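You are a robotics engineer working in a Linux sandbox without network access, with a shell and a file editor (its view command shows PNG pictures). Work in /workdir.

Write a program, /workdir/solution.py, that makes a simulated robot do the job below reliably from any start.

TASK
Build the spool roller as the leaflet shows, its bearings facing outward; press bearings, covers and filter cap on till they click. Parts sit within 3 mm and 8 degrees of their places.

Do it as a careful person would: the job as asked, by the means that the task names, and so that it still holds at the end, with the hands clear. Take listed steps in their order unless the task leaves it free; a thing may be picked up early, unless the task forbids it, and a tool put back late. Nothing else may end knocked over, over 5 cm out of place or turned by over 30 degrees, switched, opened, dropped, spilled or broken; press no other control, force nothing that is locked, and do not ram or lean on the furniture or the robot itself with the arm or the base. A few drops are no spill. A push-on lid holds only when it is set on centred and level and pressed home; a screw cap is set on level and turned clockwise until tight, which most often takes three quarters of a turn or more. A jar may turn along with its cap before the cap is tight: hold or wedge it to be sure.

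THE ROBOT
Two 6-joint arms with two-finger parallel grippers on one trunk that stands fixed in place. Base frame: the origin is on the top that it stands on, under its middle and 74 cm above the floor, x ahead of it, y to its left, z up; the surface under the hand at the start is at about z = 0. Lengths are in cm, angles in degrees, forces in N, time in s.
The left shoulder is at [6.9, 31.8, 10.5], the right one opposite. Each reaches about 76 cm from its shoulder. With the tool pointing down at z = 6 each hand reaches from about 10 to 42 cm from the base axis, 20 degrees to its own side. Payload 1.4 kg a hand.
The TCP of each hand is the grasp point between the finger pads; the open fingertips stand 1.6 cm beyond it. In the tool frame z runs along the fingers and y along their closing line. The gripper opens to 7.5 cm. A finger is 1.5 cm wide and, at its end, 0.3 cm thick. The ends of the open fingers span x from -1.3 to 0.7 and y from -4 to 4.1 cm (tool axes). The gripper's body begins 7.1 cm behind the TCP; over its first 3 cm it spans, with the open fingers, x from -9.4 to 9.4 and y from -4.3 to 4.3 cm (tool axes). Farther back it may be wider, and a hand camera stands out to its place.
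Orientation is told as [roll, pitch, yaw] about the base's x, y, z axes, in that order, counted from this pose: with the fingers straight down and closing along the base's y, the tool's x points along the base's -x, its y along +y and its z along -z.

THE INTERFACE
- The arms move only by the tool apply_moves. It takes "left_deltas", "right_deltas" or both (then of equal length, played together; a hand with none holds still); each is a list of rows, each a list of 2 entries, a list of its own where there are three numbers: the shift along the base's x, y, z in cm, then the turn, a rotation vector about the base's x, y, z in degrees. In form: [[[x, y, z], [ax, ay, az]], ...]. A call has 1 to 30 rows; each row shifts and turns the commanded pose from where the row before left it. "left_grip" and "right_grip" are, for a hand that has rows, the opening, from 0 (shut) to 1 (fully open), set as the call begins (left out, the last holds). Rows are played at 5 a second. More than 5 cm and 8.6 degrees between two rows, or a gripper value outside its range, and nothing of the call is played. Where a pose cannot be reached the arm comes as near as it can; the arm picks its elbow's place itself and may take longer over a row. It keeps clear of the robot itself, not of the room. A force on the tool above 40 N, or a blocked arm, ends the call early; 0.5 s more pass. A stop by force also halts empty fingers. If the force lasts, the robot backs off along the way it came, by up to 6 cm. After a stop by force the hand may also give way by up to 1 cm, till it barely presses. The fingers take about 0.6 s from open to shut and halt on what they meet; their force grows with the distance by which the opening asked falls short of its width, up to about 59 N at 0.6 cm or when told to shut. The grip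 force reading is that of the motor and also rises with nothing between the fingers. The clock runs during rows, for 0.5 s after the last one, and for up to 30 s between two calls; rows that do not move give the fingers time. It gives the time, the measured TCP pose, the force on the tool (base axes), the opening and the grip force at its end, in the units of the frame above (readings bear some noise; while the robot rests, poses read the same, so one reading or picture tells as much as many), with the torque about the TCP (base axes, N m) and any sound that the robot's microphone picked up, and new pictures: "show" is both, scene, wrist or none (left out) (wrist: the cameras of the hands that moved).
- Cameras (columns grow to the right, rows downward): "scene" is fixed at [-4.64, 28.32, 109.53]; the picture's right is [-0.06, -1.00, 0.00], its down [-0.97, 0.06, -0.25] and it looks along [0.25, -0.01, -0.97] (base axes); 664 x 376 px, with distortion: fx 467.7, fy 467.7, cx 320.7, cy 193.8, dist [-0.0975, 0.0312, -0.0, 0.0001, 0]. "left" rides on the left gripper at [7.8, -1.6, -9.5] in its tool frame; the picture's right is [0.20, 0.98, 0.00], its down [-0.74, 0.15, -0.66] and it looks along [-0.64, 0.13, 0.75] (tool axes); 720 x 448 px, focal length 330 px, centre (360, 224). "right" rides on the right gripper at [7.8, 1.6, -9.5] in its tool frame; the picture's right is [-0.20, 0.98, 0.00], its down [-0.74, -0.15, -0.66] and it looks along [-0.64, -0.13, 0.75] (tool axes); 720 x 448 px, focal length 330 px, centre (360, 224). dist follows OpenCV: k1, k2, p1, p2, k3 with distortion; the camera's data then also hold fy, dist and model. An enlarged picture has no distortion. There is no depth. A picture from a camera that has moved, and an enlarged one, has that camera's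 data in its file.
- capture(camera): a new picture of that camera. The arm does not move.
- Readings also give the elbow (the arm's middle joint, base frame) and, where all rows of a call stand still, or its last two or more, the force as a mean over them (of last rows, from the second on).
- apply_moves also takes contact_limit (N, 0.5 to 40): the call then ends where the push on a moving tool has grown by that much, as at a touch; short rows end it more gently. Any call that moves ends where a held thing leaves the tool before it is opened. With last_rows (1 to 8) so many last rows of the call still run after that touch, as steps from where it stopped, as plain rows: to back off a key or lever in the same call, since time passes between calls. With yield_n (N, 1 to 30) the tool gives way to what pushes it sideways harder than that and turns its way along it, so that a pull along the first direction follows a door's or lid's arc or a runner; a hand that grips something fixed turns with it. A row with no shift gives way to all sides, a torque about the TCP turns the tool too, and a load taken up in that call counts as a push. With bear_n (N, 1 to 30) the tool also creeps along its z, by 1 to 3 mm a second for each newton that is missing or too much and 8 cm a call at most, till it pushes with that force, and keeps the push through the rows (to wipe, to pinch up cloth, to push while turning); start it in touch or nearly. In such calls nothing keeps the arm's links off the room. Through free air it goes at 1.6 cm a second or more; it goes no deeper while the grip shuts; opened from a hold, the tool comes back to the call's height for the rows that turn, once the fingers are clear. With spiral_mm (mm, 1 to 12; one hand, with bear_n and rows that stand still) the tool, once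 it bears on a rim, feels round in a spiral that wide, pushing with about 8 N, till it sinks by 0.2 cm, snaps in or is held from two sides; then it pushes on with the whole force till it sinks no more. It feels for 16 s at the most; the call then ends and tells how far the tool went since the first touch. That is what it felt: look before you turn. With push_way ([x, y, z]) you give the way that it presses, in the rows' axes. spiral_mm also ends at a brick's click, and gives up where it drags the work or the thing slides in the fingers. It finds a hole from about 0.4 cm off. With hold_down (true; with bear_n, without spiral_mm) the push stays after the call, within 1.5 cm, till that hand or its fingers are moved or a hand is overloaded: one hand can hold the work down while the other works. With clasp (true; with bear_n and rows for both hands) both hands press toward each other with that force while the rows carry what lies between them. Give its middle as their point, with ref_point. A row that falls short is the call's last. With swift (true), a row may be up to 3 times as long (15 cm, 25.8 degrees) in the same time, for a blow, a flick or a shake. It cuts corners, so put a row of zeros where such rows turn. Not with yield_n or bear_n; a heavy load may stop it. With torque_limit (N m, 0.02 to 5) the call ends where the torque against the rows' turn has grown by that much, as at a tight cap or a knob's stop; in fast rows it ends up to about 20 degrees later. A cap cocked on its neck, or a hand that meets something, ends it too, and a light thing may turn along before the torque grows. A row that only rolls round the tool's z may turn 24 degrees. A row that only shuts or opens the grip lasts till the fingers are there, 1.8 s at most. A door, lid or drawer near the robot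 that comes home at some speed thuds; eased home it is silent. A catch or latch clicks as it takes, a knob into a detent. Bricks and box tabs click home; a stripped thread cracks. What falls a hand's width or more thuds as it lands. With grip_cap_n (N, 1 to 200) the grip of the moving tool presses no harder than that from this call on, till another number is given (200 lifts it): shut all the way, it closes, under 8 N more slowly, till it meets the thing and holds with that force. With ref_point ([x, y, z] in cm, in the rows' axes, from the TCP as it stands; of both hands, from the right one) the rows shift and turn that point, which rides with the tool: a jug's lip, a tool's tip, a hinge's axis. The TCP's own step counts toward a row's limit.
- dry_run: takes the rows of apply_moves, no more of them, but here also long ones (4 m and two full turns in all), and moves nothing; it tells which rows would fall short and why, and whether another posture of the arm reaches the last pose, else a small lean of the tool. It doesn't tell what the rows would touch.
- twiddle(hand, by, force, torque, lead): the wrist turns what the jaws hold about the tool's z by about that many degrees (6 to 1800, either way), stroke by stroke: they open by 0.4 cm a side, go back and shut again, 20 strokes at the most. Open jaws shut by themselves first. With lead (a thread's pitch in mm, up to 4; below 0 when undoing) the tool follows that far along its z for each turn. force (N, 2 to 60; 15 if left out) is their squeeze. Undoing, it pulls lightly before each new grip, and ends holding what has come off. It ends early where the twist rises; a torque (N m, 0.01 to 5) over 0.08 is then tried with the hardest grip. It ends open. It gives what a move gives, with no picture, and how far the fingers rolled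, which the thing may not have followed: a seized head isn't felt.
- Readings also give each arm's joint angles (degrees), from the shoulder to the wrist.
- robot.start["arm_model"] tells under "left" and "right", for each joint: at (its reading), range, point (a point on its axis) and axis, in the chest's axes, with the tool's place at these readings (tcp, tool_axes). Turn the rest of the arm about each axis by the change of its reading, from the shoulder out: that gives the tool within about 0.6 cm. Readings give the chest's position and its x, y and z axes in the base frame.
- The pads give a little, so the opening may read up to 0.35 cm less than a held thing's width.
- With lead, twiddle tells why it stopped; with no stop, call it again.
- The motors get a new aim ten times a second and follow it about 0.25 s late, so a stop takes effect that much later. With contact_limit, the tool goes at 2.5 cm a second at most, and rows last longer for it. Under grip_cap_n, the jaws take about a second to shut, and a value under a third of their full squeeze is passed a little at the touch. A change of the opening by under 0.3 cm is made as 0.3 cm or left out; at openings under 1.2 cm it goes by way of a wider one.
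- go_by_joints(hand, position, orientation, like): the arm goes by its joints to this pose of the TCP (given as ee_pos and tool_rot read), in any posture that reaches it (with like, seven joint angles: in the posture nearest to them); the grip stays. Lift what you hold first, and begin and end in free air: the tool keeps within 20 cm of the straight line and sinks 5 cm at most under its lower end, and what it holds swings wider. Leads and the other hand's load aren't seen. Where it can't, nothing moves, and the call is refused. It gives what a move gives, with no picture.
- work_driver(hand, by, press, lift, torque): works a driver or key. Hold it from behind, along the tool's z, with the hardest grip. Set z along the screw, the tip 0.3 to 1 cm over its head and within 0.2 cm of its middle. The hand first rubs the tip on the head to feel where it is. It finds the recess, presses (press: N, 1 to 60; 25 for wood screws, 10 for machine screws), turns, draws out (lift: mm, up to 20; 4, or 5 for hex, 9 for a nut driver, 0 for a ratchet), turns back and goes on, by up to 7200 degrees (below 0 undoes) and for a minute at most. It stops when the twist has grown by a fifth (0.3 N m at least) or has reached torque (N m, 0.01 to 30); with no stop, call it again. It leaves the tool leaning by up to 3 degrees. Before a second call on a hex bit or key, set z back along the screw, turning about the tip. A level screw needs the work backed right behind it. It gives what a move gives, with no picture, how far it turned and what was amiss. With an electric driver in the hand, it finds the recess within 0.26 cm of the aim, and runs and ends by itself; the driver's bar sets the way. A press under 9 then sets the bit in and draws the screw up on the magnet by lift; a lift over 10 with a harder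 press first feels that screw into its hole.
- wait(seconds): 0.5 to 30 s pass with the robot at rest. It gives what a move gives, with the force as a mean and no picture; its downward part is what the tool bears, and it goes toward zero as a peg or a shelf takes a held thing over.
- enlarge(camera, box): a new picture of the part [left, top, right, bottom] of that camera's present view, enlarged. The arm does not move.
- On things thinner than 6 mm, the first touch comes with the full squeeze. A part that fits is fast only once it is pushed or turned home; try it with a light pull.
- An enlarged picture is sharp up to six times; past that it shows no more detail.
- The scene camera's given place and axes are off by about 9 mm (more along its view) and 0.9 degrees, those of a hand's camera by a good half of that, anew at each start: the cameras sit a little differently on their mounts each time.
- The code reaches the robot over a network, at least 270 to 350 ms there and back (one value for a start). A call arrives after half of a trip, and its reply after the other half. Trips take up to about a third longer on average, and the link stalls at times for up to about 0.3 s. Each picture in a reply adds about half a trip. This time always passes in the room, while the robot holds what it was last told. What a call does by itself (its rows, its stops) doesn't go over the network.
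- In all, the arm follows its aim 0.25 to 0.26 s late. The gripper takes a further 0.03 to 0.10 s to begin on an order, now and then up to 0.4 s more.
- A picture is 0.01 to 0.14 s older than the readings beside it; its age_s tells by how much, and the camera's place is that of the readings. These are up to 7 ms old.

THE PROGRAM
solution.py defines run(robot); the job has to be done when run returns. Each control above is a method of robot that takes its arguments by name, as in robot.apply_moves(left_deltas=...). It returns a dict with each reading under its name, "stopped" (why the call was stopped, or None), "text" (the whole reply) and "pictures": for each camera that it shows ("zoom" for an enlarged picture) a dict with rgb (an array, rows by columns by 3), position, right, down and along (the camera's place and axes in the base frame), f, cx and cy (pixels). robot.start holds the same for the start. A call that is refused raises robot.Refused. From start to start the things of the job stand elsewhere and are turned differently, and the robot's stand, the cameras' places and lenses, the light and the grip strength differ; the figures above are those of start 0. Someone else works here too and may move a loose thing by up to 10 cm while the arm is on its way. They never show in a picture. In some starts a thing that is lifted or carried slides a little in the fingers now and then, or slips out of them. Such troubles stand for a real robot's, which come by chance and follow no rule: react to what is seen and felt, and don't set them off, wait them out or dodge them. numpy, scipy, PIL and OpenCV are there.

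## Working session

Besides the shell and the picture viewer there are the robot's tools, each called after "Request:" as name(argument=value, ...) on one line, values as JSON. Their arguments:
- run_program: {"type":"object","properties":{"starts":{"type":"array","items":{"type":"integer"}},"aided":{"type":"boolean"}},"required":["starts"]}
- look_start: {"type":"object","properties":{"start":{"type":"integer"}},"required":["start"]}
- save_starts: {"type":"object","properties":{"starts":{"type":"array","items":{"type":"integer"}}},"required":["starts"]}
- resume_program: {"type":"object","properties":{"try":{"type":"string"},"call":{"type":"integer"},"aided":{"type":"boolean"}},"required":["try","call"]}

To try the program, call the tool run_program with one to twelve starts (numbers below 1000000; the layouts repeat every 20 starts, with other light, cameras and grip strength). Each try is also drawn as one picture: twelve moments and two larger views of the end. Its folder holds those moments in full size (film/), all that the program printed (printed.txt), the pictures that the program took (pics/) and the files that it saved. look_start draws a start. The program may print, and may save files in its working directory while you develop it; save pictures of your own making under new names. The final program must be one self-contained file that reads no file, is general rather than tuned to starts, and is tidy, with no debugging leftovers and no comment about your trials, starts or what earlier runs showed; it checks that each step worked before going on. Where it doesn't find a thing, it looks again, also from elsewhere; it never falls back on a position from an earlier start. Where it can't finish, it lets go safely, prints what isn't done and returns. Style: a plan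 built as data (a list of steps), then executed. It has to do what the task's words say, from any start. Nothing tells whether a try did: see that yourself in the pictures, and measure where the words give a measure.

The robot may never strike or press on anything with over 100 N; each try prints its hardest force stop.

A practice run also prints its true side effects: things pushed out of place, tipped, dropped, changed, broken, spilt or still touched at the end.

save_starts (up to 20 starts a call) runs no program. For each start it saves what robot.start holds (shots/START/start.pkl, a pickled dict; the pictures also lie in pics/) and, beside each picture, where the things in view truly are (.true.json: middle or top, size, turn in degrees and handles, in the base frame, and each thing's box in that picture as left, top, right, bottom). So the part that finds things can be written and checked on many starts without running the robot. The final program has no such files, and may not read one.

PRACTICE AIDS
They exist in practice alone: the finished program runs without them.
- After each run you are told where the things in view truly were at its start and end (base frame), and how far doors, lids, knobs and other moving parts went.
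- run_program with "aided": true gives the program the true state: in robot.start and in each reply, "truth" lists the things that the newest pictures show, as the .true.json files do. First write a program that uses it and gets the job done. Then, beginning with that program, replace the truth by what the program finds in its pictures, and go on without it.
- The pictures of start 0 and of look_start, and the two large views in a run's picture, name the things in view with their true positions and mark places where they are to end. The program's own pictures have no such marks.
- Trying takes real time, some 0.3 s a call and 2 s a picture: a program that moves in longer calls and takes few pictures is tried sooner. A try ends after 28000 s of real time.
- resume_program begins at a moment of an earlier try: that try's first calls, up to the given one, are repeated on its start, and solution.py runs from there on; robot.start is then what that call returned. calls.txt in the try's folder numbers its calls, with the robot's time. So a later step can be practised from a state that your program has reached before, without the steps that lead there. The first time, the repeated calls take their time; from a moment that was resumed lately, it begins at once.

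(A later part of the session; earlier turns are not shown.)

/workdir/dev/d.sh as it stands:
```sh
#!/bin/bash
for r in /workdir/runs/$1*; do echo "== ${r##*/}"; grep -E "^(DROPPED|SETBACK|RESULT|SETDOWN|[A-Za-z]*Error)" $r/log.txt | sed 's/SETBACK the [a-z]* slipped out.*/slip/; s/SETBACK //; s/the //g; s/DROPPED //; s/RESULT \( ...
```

View /tmp/a.png

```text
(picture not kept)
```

Request:
run_program(starts=[40,42,43,44,45,46], aided=true)

```text
start 40: the program ran to its end; ended at 2140 s after 1150 calls; force stops 0; side effects: none; picture: runs/029_start40/film.png
truly, at the start (base frame, cm): roller cheek middle [20.0, 43.8, 1.8], turned -3.0 degrees; roller cheek middle [35.5, 47.5, 2.6], turned -90.0 degrees; filter cup middle [39.6, 61.3, 2.2], turned 123.0 degrees; felt plug middle [42.1, 49.9, 1.3], turned 112.0 degrees; skate bearing middle [24.3, 9.0, 2.0], turned -90.0 degrees; skate bearing middle [24.3, 3.3, 2.0], turned -90.0 degrees; bearing cover middle [36.6, 6.8, 2.2], turned 95.0 degrees; skate bearing middle [24.3, -2.4, 2.0], turned -90.0 degrees; skate bearing middle [24.3, -8.1, 2.0], turned -90.0 degrees; bearing cover middle [36.4, -10.5, 1.5], turned -22.0 degrees; filter cap middle [33.2, 59.8, 2.0], turned -145.0 degrees; blue shorts middle [43.9, -27.2, 3.2], its own corners (two of the hem, then the upper outer ends) [[39.9, -32.0, 0.1], [50.9, -30.1, 0.1], [52.6, -32.3, 2.6], [39.6, -36.3, 0.5]], the middle of its top edge [52.4, -28.0, 4.5], 19% lying open; cheek board middle [30.8, 51.5, 0.8], turned -90.0 degrees; yellow t-shirt middle [42.9, 77.6, 3.5], its own corners (two of the hem, then the upper outer ends) [[36.9, 75.2, 0.1], [42.0, 79.9, 0.1], [53.5, 76.5, 0.1], [45.4, 73.7, 0.1]], the middle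 of its top edge [44.5, 75.5, 7.7], 17% lying open; bearing board middle [30.8, 0.5, 1.0], turned -90.0 degrees; roller base middle [28.8, 26.0, 2.3], turned -90.0 degrees
truly, at the end (base frame, cm): roller cheek middle [25.7, 28.8, 3.4], turned -90.0 degrees; roller cheek middle [32.1, 28.9, 3.4], turned 90.0 degrees; filter cup middle [28.9, 19.1, 5.0], turned 152.0 degrees; felt plug middle [28.9, 19.1, 6.2], turned -16.0 degrees; skate bearing middle [32.1, 33.4, 4.2], turned 93.0 degrees; skate bearing middle [25.7, 24.3, 4.2], turned -95.0 degrees; bearing cover middle [24.6, 28.8, 4.1], turned -90.0 degrees; skate bearing middle [25.6, 33.3, 4.2], turned 145.0 degrees; skate bearing middle [32.2, 24.4, 4.2], turned -117.0 degrees; bearing cover middle [33.2, 28.9, 4.1], turned 90.0 degrees; filter cap middle [38.4, 29.8, 1.2], turned -150.0 degrees; roller base middle [28.9, 26.0, 2.3], turned -90.0 degrees; cheek board middle [30.8, 51.5, 0.8], turned -90.0 degrees; blue shorts middle [43.9, -27.2, 3.2], its own corners (two of the hem, then the upper outer ends) [[39.9, -32.0, 0.1], [50.9, -30.1, 0.1], [52.6, -32.3, 2.6], [39.6, -36.3, 0.5]], the middle of its top edge [52.4, -28.0, 4.5], 19% lying open; bearing board middle [35.0, -2.6, 1.0], turned -101.0 degrees; roller leaflet middle [57.0, 30.9, 13.3], turned -88.0 degrees

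start 42: the program ran to its end; ended at 2538 s after 1509 calls; force stops 0; side effects: none; picture: runs/029_start42/film.png
truly, at the start (base frame, cm): roller cheek middle [25.4, 43.3, 2.6], turned -93.0 degrees; roller cheek middle [40.8, 41.5, 1.7], turned -95.0 degrees; filter cup middle [39.1, 58.9, 2.2], turned 140.0 degrees; skate bearing middle [24.5, 3.2, 2.0], turned -91.0 degrees; skate bearing middle [24.4, -2.5, 2.0], turned -91.0 degrees; bearing cover middle [35.0, 2.0, 2.0], turned -36.0 degrees; skate bearing middle [24.4, -8.2, 2.0], turned -91.0 degrees; skate bearing middle [24.3, -13.9, 2.0], turned -91.0 degrees; bearing cover middle [36.0, -14.9, 1.5], turned 157.0 degrees; blue shorts middle [43.9, -32.2, 3.2], its own corners (two of the hem, then the upper outer ends) [[39.9, -37.0, 0.1], [50.9, -35.1, 0.1], [52.6, -37.3, 2.6], [39.6, -41.3, 0.5]], the middle of its top edge [52.4, -33.0, 4.5], 19% lying open; roller base middle [28.8, 21.0, 2.3], turned -90.0 degrees; roller leaflet middle [56.9, 18.0, 13.3], turned -96.0 degrees; cheek board middle [30.3, 47.0, 0.8], turned -93.0 degrees; bearing board middle [30.9, -5.4, 1.0], turned -91.0 degrees; yellow t-shirt middle [42.9, 72.6, 3.5], its own corners (two of the hem, then the upper outer ends) [[36.9, 70.2, 0.1], [42.0, 74.9, 0.1], [53.5, 71.5, 0.1], [45.4, 68.7, 0.1]], the middle of its top edge [44.5, 70.5, 7.7], 17% lying open
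truly, at the end (base frame, cm): roller cheek middle [32.3, 23.8, 3.4], turned 91.0 degrees; roller cheek middle [26.0, 23.6, 3.4], turned -89.0 degrees; filter cup middle [29.4, 14.0, 5.0], turned -38.0 degrees; felt plug middle [29.4, 14.1, 6.2], turned 141.0 degrees; skate bearing middle [26.0, 19.1, 4.2], turned -91.0 degrees; skate bearing middle [25.8, 28.1, 4.2], turned -172.0 degrees; bearing cover middle [33.4, 23.9, 4.1], turned -89.0 degrees; skate bearing middle [32.3, 28.3, 4.2], turned -42.0 degrees; skate bearing middle [32.5, 19.3, 4.2], turned -95.0 degrees; bearing cover middle [24.9, 23.6, 4.1], turned -89.0 degrees; filter cap middle [29.4, 14.0, 6.9], turned 23.0 degrees; cheek board middle [30.3, 47.0, 0.8], turned -93.0 degrees; roller base middle [29.2, 20.9, 2.3], turned -89.0 degrees; blue shorts middle [43.9, -32.2, 3.2], its own corners (two of the hem, then the upper outer ends) [[39.9, -37.0, 0.1], [50.9, -35.1, 0.1], [52.6, -37.3, 2.6], [39.6, -41.3, 0.5]], the middle of its top edge [52.4, -33.0, 4.5], 19% lying open; bearing board middle [30.8, -5.4, 1.0], turned -91.0 degrees; roller leaflet middle [56.9, 18.0, 13.3], turned -96.0 degrees

start 43: the program ran to its end; ended at 1590 s after 1114 calls; force stops 0; side effects: sr bearing0 on the floor; picture: runs/029_start43/film.png
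truly, at the start (base frame, cm): roller cheek middle [22.4, 52.6, 1.8], turned 0.0 degrees; roller cheek middle [38.6, 46.0, 2.5], turned -49.0 degrees; filter cup middle [36.8, 60.0, 2.2], turned -90.0 degrees; felt plug middle [21.6, 46.2, 2.1], turned 171.0 degrees; skate bearing middle [24.3, 7.6, 2.0], turned -91.0 degrees; skate bearing middle [24.2, 1.9, 2.0], turned -91.0 degrees; bearing cover middle [30.2, -9.4, 1.5], turned -115.0 degrees; skate bearing middle [24.1, -3.8, 2.0], turned -91.0 degrees; skate bearing middle [24.0, -9.5, 2.0], turned -91.0 degrees; bearing cover middle [41.9, 4.6, 1.7], turned 171.0 degrees; filter cap middle [27.3, 63.5, 2.0], turned -16.0 degrees; blue shorts middle [43.9, -27.2, 3.2], its own corners (two of the hem, then the upper outer ends) [[39.9, -32.0, 0.1], [50.9, -30.1, 0.1], [52.6, -32.3, 2.6], [39.6, -36.3, 0.5]], the middle of its top edge [52.4, -28.0, 4.5], 19% lying open; cheek board middle [30.8, 51.5, 0.8], turned -90.0 degrees; yellow t-shirt middle [42.9, 77.6, 3.5], its own corners (two of the hem, then the upper outer ends) [[36.9, 75.2, 0.1], [42.0, 79.9, 0.1], [53.5, 76.5, 0.1], [45.4, 73.7, 0.1]], the middle of its top edge [44.5, 75.5, 7.7], 17% lying open; bearing board middle [30.6, -1.0, 1.0], turned -91.0 degrees; roller base middle [28.8, 26.0, 2.3], turned -90.0 degrees
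truly, at the end (base frame, cm): roller cheek middle [31.9, 28.8, 3.4], turned 90.0 degrees; roller cheek middle [25.6, 28.8, 3.4], turned -90.0 degrees; filter cup middle [36.8, 60.0, 2.2], turned -90.0 degrees; skate bearing middle [-28.5, 16.2, -73.6], turned -111.0 degrees; skate bearing middle [25.5, 24.3, 4.2], turned -90.0 degrees; bearing cover middle [24.5, 28.8, 4.1], turned 90.0 degrees; skate bearing middle [25.5, 33.3, 4.2], turned -93.0 degrees; bearing cover middle [42.0, 4.7, 1.6], turned 171.0 degrees; filter cap middle [27.3, 63.5, 2.0], turned -16.0 degrees; roller base middle [28.8, 26.0, 2.3], turned -90.0 degrees; cheek board middle [30.8, 51.5, 0.8], turned -90.0 degrees; blue shorts middle [43.9, -27.2, 3.2], its own corners (two of the hem, then the upper outer ends) [[39.9, -32.0, 0.1], [50.9, -30.1, 0.1], [52.6, -32.3, 2.6], [39.6, -36.3, 0.5]], the middle of its top edge [52.4, -28.0, 4.5], 19% lying open; bearing board middle [30.5, -0.9, 1.0], turned -91.0 degrees; roller leaflet middle [60.3, 27.5, 13.3], turned -90.0 degrees

start 44: the program ran to its end; ended at 1982 s after 1132 calls; force stops 0; side effects: none; picture: runs/029_start44/film.png
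truly, at the start (base frame, cm): roller cheek middle [25.9, 37.6, 2.6], turned -90.0 degrees; roller cheek middle [35.4, 37.6, 2.6], turned -90.0 degrees; filter cup middle [43.7, 33.5, 1.4], turned 89.0 degrees; felt plug middle [37.3, 48.1, 2.1], turned 150.0 degrees; skate bearing middle [23.9, -0.3, 2.0], turned -90.0 degrees; skate bearing middle [23.9, -6.0, 2.0], turned -90.0 degrees; bearing cover middle [33.0, -18.8, 1.5], turned -163.0 degrees; skate bearing middle [23.9, -11.7, 2.0], turned -90.0 degrees; skate bearing middle [23.9, -17.4, 2.0], turned -90.0 degrees; bearing cover middle [42.1, 2.7, 1.1], turned -67.0 degrees; filter cap middle [41.4, 53.3, 1.7], turned 26.0 degrees; blue shorts middle [43.9, -37.2, 3.2], its own corners (two of the hem, then the upper outer ends) [[39.9, -42.0, 0.1], [50.9, -40.1, 0.1], [52.6, -42.3, 2.6], [39.6, -46.3, 0.5]], the middle of its top edge [52.4, -38.0, 4.5], 19% lying open; cheek board middle [30.6, 41.6, 0.8], turned -90.0 degrees; roller leaflet middle [57.7, 22.8, 13.3], turned -89.0 degrees; roller base middle [28.8, 16.0, 2.3], turned -90.0 degrees; bearing board middle [30.4, -8.8, 1.0], turned -90.0 degrees
truly, at the end (base frame, cm): roller cheek middle [25.6, 18.8, 3.4], turned -90.0 degrees; roller cheek middle [32.0, 18.8, 3.4], turned 90.0 degrees; filter cup middle [28.8, 9.1, 5.0], turned -51.0 degrees; felt plug middle [28.8, 9.0, 6.2], turned 152.0 degrees; skate bearing middle [25.6, 14.3, 4.2], turned 84.0 degrees; skate bearing middle [25.5, 23.3, 4.2], turned 90.0 degrees; bearing cover middle [24.5, 18.8, 4.1], turned 90.0 degrees; skate bearing middle [32.0, 14.3, 4.2], turned 73.0 degrees; skate bearing middle [32.0, 23.3, 4.2], turned 90.0 degrees; bearing cover middle [33.1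, 18.8, 4.1], turned 90.0 degrees; filter cap middle [28.8, 9.1, 6.9], turned -58.0 degrees; cheek board middle [30.6, 41.6, 0.8], turned -90.0 degrees; bearing board middle [30.3, -8.8, 1.0], turned -90.0 degrees; roller base middle [28.8, 16.0, 2.3], turned -90.0 degrees; blue shorts middle [43.9, -37.2, 3.2], its own corners (two of the hem, then the upper outer ends) [[39.9, -42.0, 0.1], [50.9, -40.1, 0.1], [52.6, -42.3, 2.6], [39.6, -46.3, 0.5]], the middle of its top edge [52.4, -38.0, 4.5], 19% lying open; roller leaflet middle [57.7, 22.8, 13.3], turned -89.0 degrees

start 45: the program ran to its end; ended at 2798 s after 1625 calls; force stops 0; side effects: none; picture: runs/029_start45/film.png
truly, at the start (base frame, cm): roller cheek middle [20.6, 44.0, 1.9], turned 152.0 degrees; roller cheek middle [36.3, 42.2, 2.6], turned -91.0 degrees; filter cup middle [37.7, 54.3, 2.2], turned -32.0 degrees; felt plug middle [28.8, 34.3, 2.1], turned 63.0 degrees; skate bearing middle [24.3, 4.0, 2.0], turned -90.0 degrees; skate bearing middle [24.3, -1.7, 2.0], turned -90.0 degrees; bearing cover middle [34.4, 1.5, 2.2], turned 147.0 degrees; skate bearing middle [24.3, -7.4, 2.0], turned -90.0 degrees; skate bearing middle [24.3, -13.1, 2.0], turned -90.0 degrees; bearing cover middle [39.2, -12.5, 1.5], turned 131.0 degrees; blue shorts middle [43.9, -32.2, 3.2], its own corners (two of the hem, then the upper outer ends) [[39.9, -37.0, 0.1], [50.9, -35.1, 0.1], [52.6, -37.3, 2.6], [39.6, -41.3, 0.5]], the middle of its top edge [52.4, -33.0, 4.5], 19% lying open; roller leaflet middle [56.6, 25.9, 13.3], turned -86.0 degrees; roller base middle [28.8, 21.0, 2.3], turned -90.0 degrees; cheek board middle [30.5, 46.6, 0.8], turned -86.0 degrees;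 bearing board middle [30.8, -4.5, 1.0], turned -90.0 degrees; yellow t-shirt middle [42.9, 72.6, 3.5], its own corners (two of the hem, then the upper outer ends) [[36.9, 70.2, 0.1], [42.0, 74.9, 0.1], [53.5, 71.5, 0.1], [45.4, 68.7, 0.1]], the middle of its top edge [44.5, 70.5, 7.7], 17% lying open
truly, at the end (base frame, cm):

start 46: the program ran to its end; ended at 1977 s after 1009 calls; force stops 0; side effects: none; picture: runs/029_start46/film.png
truly, at the start (base frame, cm): roller cheek middle [22.5, 32.7, 1.8], turned -1.0 degrees; roller cheek middle [35.8, 39.4, 2.6], turned 60.0 degrees; filter cup middle [40.5, 49.3, 2.2], turned 6.0 degrees; felt plug middle [24.0, 41.9, 2.1], turned 1.0 degrees; skate bearing middle [24.3, -1.0, 2.0], turned -90.0 degrees; skate bearing middle [24.3, -6.7, 2.0], turned -90.0 degrees; bearing cover middle [36.5, -12.3, 1.9], turned 144.0 degrees; skate bearing middle [24.3, -12.4, 2.0], turned -90.0 degrees; skate bearing middle [24.3, -18.1, 2.0], turned -90.0 degrees; bearing cover middle [32.9, -20.8, 1.5], turned -178.0 degrees; filter cap middle [29.1, 55.3, 1.7], turned -142.0 degrees; blue shorts middle [43.9, -37.2, 3.2], its own corners (two of the hem, then the upper outer ends) [[39.9, -42.0, 0.1], [50.9, -40.1, 0.1], [52.6, -42.3, 2.6], [39.6, -46.3, 0.5]], the middle of its top edge [52.4, -38.0, 4.5], 19% lying open; cheek board middle [30.8, 41.7, 0.8], turned -91.0 degrees; roller leaflet middle [55.7, 18.9, 13.3], turned -81.0 degrees; roller base middle [28.8, 16.0, 2.3], turned -90.0 degrees; bearing board middle [30.8, -9.5, 1.0], turned -90.0 degrees
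truly, at the end (base frame, cm): roller cheek middle [25.6, 18.8, 3.4], turned -90.0 degrees; roller cheek middle [31.9, 18.8, 3.4], turned 90.0 degrees; filter cup middle [44.8, 16.9, 1.4], turned -82.0 degrees; felt plug middle [24.0, 41.9, 2.1], turned 1.0 degrees; skate bearing middle [25.5, 23.3, 4.2], turned -93.0 degrees; bearing cover middle [33.0, 18.8, 4.1], turned 90.0 degrees; skate bearing middle [32.0, 23.3, 4.2], turned -88.0 degrees; bearing cover middle [24.5, 18.8, 4.1], turned -90.0 degrees; filter cap middle [29.1, 55.3, 1.7], turned -142.0 degrees; cheek board middle [30.8, 41.7, 0.8], turned -91.0 degrees; bearing board middle [30.8, -9.5, 1.0], turned -90.0 degrees; roller base middle [28.8, 16.0, 2.3], turned -90.0 degrees; blue shorts middle [43.9, -37.2, 3.2], its own corners (two of the hem, then the upper outer ends) [[39.9, -42.0, 0.1], [50.9, -40.1, 0.1], [52.6, -42.3, 2.6], [39.6, -46.3, 0.5]], the middle of its top edge [52.4, -38.0, 4.5], 19% lying open; roller leaflet middle [55.7, 18.9, 13.3], turned -81.0 degrees; yellow t-shirt middle [42.9, 67.6, 3.5], its own corners (two of the hem, then the upper outer ends) [[36.9, 65.2, 0.1], [42.0, 69.9, 0.1], [53.5, 66.5, 0.1], [45.4, 63.7, 0.1]], the middle of its top edge [44.5, 65.5, 7.7], 17% lying open
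```

```bash
cd /workdir; dev/d.sh 029
```

```text
== 029_start40
12.4 47.5 1.0 0 -19.0|OK near cheek
22.5 14.7 1.8 137 -93.0|2x left hand fell short|cheek could not be gripped as it lay|2x right hand does not get to cheek|left hand does not get to cheek|OK far cheek
OK first near bearing
OK second near bearing
30.0 2.2 2.0 28 119.0|OK near cover
17.7 4.2 0.4 180 19.0|OK first far bearing
bearing could not be gripped as it lay|37.0 29.9 0.4 0 175.0|OK second far bearing
OK far cover
OK filter cup
OK felt plug
38.4 29.8 1.2 180 -150.0|RESULT filter cap False|
== 029_start42
16.9 -5.8 1.0 0 115.0|OK near cheek
25.6 23.8 3.4 93 -90.0|OK far cheek
20.3 2.6 0.8 151 -166.0|right hand does not get to bearing|OK first near bearing
18.0 4.5 0.4 180 -46.0|OK second near bearing
right hand fell short|29.2 -2.1 2.0 6 -58.0|OK near cover
20.2 -7.1 0.8 30 -139.0|2x first far bearing has fallen off|OK first far bearing
right hand does not get to bearing|left hand does not get to bearing|right hand does not get to bearing|left hand does not get to bearing|2x right hand does not get to bearing|left hand does not get to bearing|right hand does not get to bearing|2x left hand does not get to bearing|18.8 -0.8 0.4 0 152.0|OK second far bearing
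25.2 0.0 1.5 0 -36.0|base is not where it was|OK far cover
OK filter cup
26.2 -0.8 1.8 90 87.0|OK felt plug
34.8 36.0 2.0 0 113.0|OK filter cap

== 029_start43
20.2 -0.8 2.4 13 -42.0|OK near cheek
18.3 0.8 1.8 14 -48.0|OK far cheek
2x right hand does not get to bearing|left hand does not get to bearing|right hand does not get to bearing|15.6 -3.2 1.1 90 -45.0|OK first near bearing
OK second near bearing|      2 |OK near cover
27.8 14.5 0.4 0 2.0|OK first far bearing
25.5 24.3 4.2 87 -90.0|left hand finds no way|RESULT second far bearing False|
== 029_start44
16.2 2.1 1.5 5 -40.0|OK near cheek
18.1 -4.3 1.5 11 101.0|OK far cheek
21.3 1.2 1.2 0 93.0|OK first near bearing
24.5 10.0 1.4 180 -91.0|OK second near bearing
slip|OK near cover
17.2 5.1 0.4 180 -94.0|OK first far bearing|      2 |OK second far bearing
26.9 -2.7 1.9 5 -133.0|OK far cover
SETDOWN left|OK filter cup
OK felt plug
40.7 16.8 1.2 180 27.0|SETDOWN right|OK filter cap

== 029_start45
29.8 4.7 2.5 10 -131.0|left hand does not get to cheek|OK near cheek
13.9 1.6 1.0 0 55.0|OK far cheek
24.1 0.2 1.2 0 -114.0|OK first near bearing
23.4 21.4 1.1 131 -145.0|OK second near bearing
slip|25.5 5.3 6.5 110 -163.0|4x near cover does not click|near cover has fallen off|2x near cover does not go in|4x near cover does not go in|RESULT near cover False|SETDOWN left|
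== 029_start46
OK near cheek
22.1 3.8 1.7 14 -3.0|right hand does not get to cheek|OK far cheek
22.5 12.9 0.4 180 -66.0|OK first near bearing
bearing is not where it was|23.6 2.3 1.2 0 13.0|OK second near bearing
OK near cover
23.6 -11.7 1.8 40 -107.0|OK first far bearing
OK second far bearing
26.8 -13.8 1.8 17 33.0|OK far cover
44.8 16.9 1.4 0 -82.0|RESULT filter cup False|
```

```bash
cd /workdir && wc -l src/*.py && cat dev/build.sh dev/d.sh
```

```text
   78 src/10_geom.py
   86 src/20_mesh.py
   83 src/25_parts.py
   35 src/28_plan.py
  385 src/30_vision.py
  173 src/40_arm.py
  134 src/45_grasps.py
  172 src/50_hand.py
  205 src/60_bench.py
  338 src/70_fetch.py
  195 src/80_mount.py
   42 src/90_run.py
 1926 total
#!/bin/bash
# usage: build.sh [extra dev files...]
cd /workdir; cat src/*.py "$@" > solution.py; python -c "import ast;ast.parse(open('solution.py').read())"; wc -l solution.py
#!/bin/bash
for r in /workdir/runs/$1*; do echo "== ${r##*/}"; grep -E "^(DROPPED|SETBACK|RESULT|SETDOWN|[A-Za-z]*Error)" $r/log.txt | sed 's/SETBACK the [a-z]* slipped out.*/slip/; s/SETBACK //; s/the //g; s/DROPPED //; s/RESULT \(.*\) True/OK \1\n/; s/[][(),]//g' | cut -c1-60 | uniq -c | sed 's/^ *1 //; s/^ *\([0-9]*\) \([a-z]\)/\1x \2/' | tr '\n' '|' | sed 's/||/\n/g; s/|slip//g'; echo; done
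```

```bash
cd /workdir && cat src/60_bench.py
```

```text
# ---------------------------------------------------------------- what lies on the bench

# Where a hand goes to look round: x, y and yaw, at LOOKOUT_HEIGHT.
LOOKOUTS = {"right": [(18, -18, 10), (19, -2, 5)], "left": [(19, 59, 5), (21, 45, 5), (23, 31, 0), (20, 17, -5)]}
MORE_LOOKOUTS = [("right", 13, -6, 70), ("left", 13, 14, -75), ("left", 14, 50, 60), ("left", 29, 52, 30),
                 ("left", 32, 36, 0), ("left", 30, 20, -20), ("right", 30, -8, 30), ("right", 29, -24, 0),
                 ("right", 20, -40, -40), ("left", 23, 36, -100), ("left", 23, 26, 95), ("right", 23, -34, 95)]
LOOKOUT_HEIGHT = 14


def pointing_down(place, yaw):
    return pose(place, turn(yaw * Z) @ turn(180 * Y))


class Bench:
    """Both hands, and all that they have seen."""

    def __init__(self, robot):
        self.robot = robot
        self.hands = {side: Hand(self, side) for side in SIDE}
        self.base, self.base_lost = None, True
        self.loose = []        # things that lie about
        self.fitted = {}       # by their steps' names: things on the base, posed in its frame
        self.paper = {}        # by strips of 4 cm in y: each x at which the leaflet's foot was seen
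        self.clothes = []      # a box for each heap of them
        self.failed = Counter()     # how often each kind of thing was tried in vain with each hold
        self.vain_looks = []        # things that a close look did not bear out
        self.clicks = 0
        self.surveyed = False

    def listen(self, reply):
        self.clicks += sum(str(reply.get("heard")).count(word) for word in ("snap", "click"))
        return reply

    def assembly(self):
        """The shapes of the base and of all that is on it, posed in its frame."""
        return [(SHAPES["base"], pose())] + [(SHAPES[thing.kind], thing.where) for thing in self.fitted.values()]

    def home_of(self, step):
        """A part's place in the base's frame. A cheek has play in its slot, and its pins move with it."""
        return self.fitted[step.cheek.name].where @ inv(step.cheek.seat) @ step.seat if step.cheek else step.seat

    def boxes(self, without=None):
        """All that the arms must keep off: the bench, the clothes, and then the firm things."""
        if not self.surveyed:
            return [BENCH, *CAMERA_STAND, Box(pose((60, 0, 0)), (43, 150, 9), 0)]
        boxes = [BENCH, *self.clothes, *CAMERA_STAND]
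        for strip in self.paper:
            foot = pose((self.leaflet_foot(4 * strip), 4 * strip, 0), turn(20 * Y))
            boxes.append(Box(foot @ pose((10, 0, 10)), (10, 3, 20), 0))
        if self.base is not None:
            boxes += boxes_of("base", self.base)
        for thing in self.fitted.values():
            boxes += boxes_of(thing.kind, self.base @ thing.where)
        return boxes + [box for thing in self.loose if thing is not without
                        for box in boxes_of(thing.kind, thing.where)]

    def leaflet_foot(self, y):
        """How far ahead the bench is free at this y."""
        strip = round(y / 4)
        if strip not in self.paper:
            return 55
        return np.median([x for other, feet in self.paper.items() if abs(other - strip) < 3 for x in feet])

    def note_leaflet(self, picture):
        paper = (picture.paint("paper") > 0.5).astype(np.uint8) * picture.open_view()
        paper = cv2.morphologyEx(paper, cv2.MORPH_OPEN, np.ones((3, 3), np.uint8))
        count, labels, stats, _ = cv2.connectedComponentsWithStats(grown(paper, 2))
        for label in np.flatnonzero(stats[1:, cv2.CC_STAT_AREA] > 2500) + 1:
            rows, columns = np.nonzero(labels == label)
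            places = picture.ground(np.c_[columns, rows], 0)
            nearer = picture.pixels(places - 1.5 * X)[:, None]
            on_bench = np.concatenate([sample(picture.paint("wood") * picture.open_view(), nearer[k:k + 30000])[:, 0]
                                       for k in range(0, len(nearer), 30000)]) > 0.5
            places = places[on_bench & (size(places - picture.eye[:3, 3]) < 55) & (places[:, 0] > 38)]
            strips = np.rint(places[:, 1] / 4).astype(int)
            for strip in np.unique(strips):
                if (strips == strip).sum() > 20:
                    self.paper.setdefault(strip, []).append(np.median(places[strips == strip, 0]))

    def note_clothes(self, picture):
        """Heaps of cloth are taken to be a hand's width high."""
        cloth = (np.maximum(picture.paint("denim"), picture.paint("plug")) > 0.5).astype(np.uint8) * picture.open_view()
        cloth = cv2.morphologyEx(cloth, cv2.MORPH_OPEN, np.ones((9, 9), np.uint8))
        for outline in cv2.findContours(cloth, cv2.RETR_EXTERNAL, cv2.CHAIN_APPROX_NONE)[0]:
            places = picture.ground(outline[:, 0], 3)
            places = places[size(places - picture.eye[:3, 3]) < 55, :2].astype(np.float32)
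            middle, sides, yaw = cv2.minAreaRect(places)
            if min(sides) > 8:
                half = np.array(sides) / 2 - 2.5
                self.clothes.append(Box(pose((*middle, 0), turn(yaw * Z)), (*half, 8), half.min()))

    def fit_assembly(self, picture, guess, slack):
        """Fits the base with all that is on it. The cheeks may lean and rock in their slots."""
        parts, plays = self.assembly(), []
        carriers = [None] + [(STEP_NAMED[name].cheek or STEP_NAMED[name]).name for name in self.fitted]
        for cheek in (NEAR, FAR):
            if cheek.name in self.fitted:
                members = [k for k, name in enumerate(carriers) if name == cheek.name]
                plays.append(Play(members, apply(cheek.seat, (0, -2.6, 0)), (0, 0.03, 0.08, 1.5, 3, 0.3)))
                for k in members:
                    parts[k] = (parts[k][0], cheek.seat @ inv(self.fitted[cheek.name].where) @ parts[k][1])
        base, match, parts = fit(picture, parts, guess, slack, plays)
        in_view = (picture.silhouette(SHAPES["base"], base) * picture.open_view()).sum() > (picture.focal / 4.5) ** 2
        return Fitting(base, match * (in_view and angle(base[:3, 2], Z) < 12 and abs(base[2, 3]) < 4), parts)

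    def base_guesses(self, picture):
        """Where else the base may be, the likeliest first."""
        if self.surveyed:
            yield from other_guesses(picture, self.assembly(), self.base, 4, 2)
        for patch, place in patches(picture, "base"):
            if 5 < place[0] < 48:
                guess = identify(picture, "base", patch, place, 1)[0]
                for flip in (1, -1):
                    yield pose(guess[:3, 3] * [1, 1, 0], turn(heading(flip * guess[:3, 0]) * Z))

    def is_right_way_round(self, picture, fitting):
        """Only the ring tells which way round the base is. Once that is known, it is kept."""
        if self.surveyed:
            return angle(fitting.where[:3, 0], self.base[:3, 0]) < 60
        ring = picture.pixels(apply(fitting.where, lathe([(1.5, RING_TOP)], (0, RING_Y))))
        in_view = ((ring > 0) & (ring < picture.extent)).all() and sample(picture.open_view(), ring).mean() > 0.7
        return in_view and fitting.match > 0.8

    def find_base(self, picture, slack=(1.2, 4)):
        """Finds the base where it was, or else anywhere in the picture. Tells whether it did."""
        best = self.fit_assembly(picture, self.base, slack) if self.surveyed else Fitting(None, 0, [])
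        for guess in self.base_guesses(picture) if best.match < 0.74 else []:
            other = self.fit_assembly(picture, guess, (1.2, 4))
            if other.match > max(0.7, best.match + 0.04) and self.is_right_way_round(picture, other):
                best = other
        if best.match > 0.65:
            self.base = best.where
            for thing, (_, at) in zip(self.fitted.values(), best.parts[1:]):
                thing.where = at
        return best.match > 0.65

    def scan(self, hand):
        """Takes a whole picture, brings what is known up to date with it, and gives the loose things in it."""
        picture = hand.look_past_load()
        if not self.surveyed:
            self.note_leaflet(picture)
            self.note_clothes(picture)
        if self.find_base(picture):
            self.base_lost = False
        return self.note_things(picture, {step.kind: 0 for step in PLAN if step.name not in self.fitted})

    def peer(self, hand):
        """A bearing on its edge shows little of its seal, so each small grey patch gets an enlarged look."""
        picture = hand.look()
        seen = [thing for _, place in patches(picture, "steel") if self.is_at_hand(picture, place)
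                for thing in self.note_things(hand.look([place], 2.5), ["bearing"])]
        return [thing for thing in seen if thing in self.loose]

    def is_at_hand(self, picture, place):
        return 3 < place[0] < self.leaflet_foot(place[1]) and size(place - picture.eye[:3, 3]) < 45

    def note_things(self, picture, kinds):
        picture = picture.behind([(SHAPES[thing.kind], self.base @ thing.where) for thing in self.fitted.values()])
        seen = []
        for kind in kinds:
            for patch, place in patches(picture, kind):
                if self.is_at_hand(picture, place):
                    where, sure = identify(picture, kind, patch, place, 1)
                    if sure > SURE:
                        seen.append(Thing(kind, where, sure))
        fresh = []
        for thing in sorted(seen, key=lambda thing: -thing.sure):
            if all(size(thing.place[:2] - other.place[:2]) > 1.8 for other in fresh):
                fresh.append(thing)
        self.loose = fresh + [old for old in self.loose if all(
            new.kind != old.kind or size(new.place[:2] - old.place[:2]) > (3.5 if new.kind == "bearing" else 6)
            for new in fresh)]
        return fresh

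    def look_round(self):
        """Yields at once, and then the hand after each look from another lookout."""
        yield None
        for side, x, y, yaw in [(side, *at) for side in LOOKOUTS for at in LOOKOUTS[side]] + 2 * MORE_LOOKOUTS:
            hand = self.hands[side]
            with suppress(Setback):
                hand.other.park()
                lookout = pointing_down((x, y, LOOKOUT_HEIGHT), yaw + RANDOM.normal(0, 8))
                hand.travel(lookout, None if hand.load else 1.5)
                self.scan(hand)
            yield hand

    def seek_base(self):
        if all(self.base_lost for _ in self.look_round()):
            raise DeadEnd("the base is nowhere to be seen")

    def survey(self):
        for side, lookouts in LOOKOUTS.items():
            hand = self.hands[side]
            for number, (x, y, yaw) in enumerate(lookouts):
                hand.travel(pointing_down((x, y, LOOKOUT_HEIGHT), yaw), 1.5 if number else FULL_OPENING)
                if number == 0:
                    hand.find_camera()
                    hand.grip(1.5)
                self.scan(hand)
            hand.park()
        self.seek_base()
        self.surveyed = True
```

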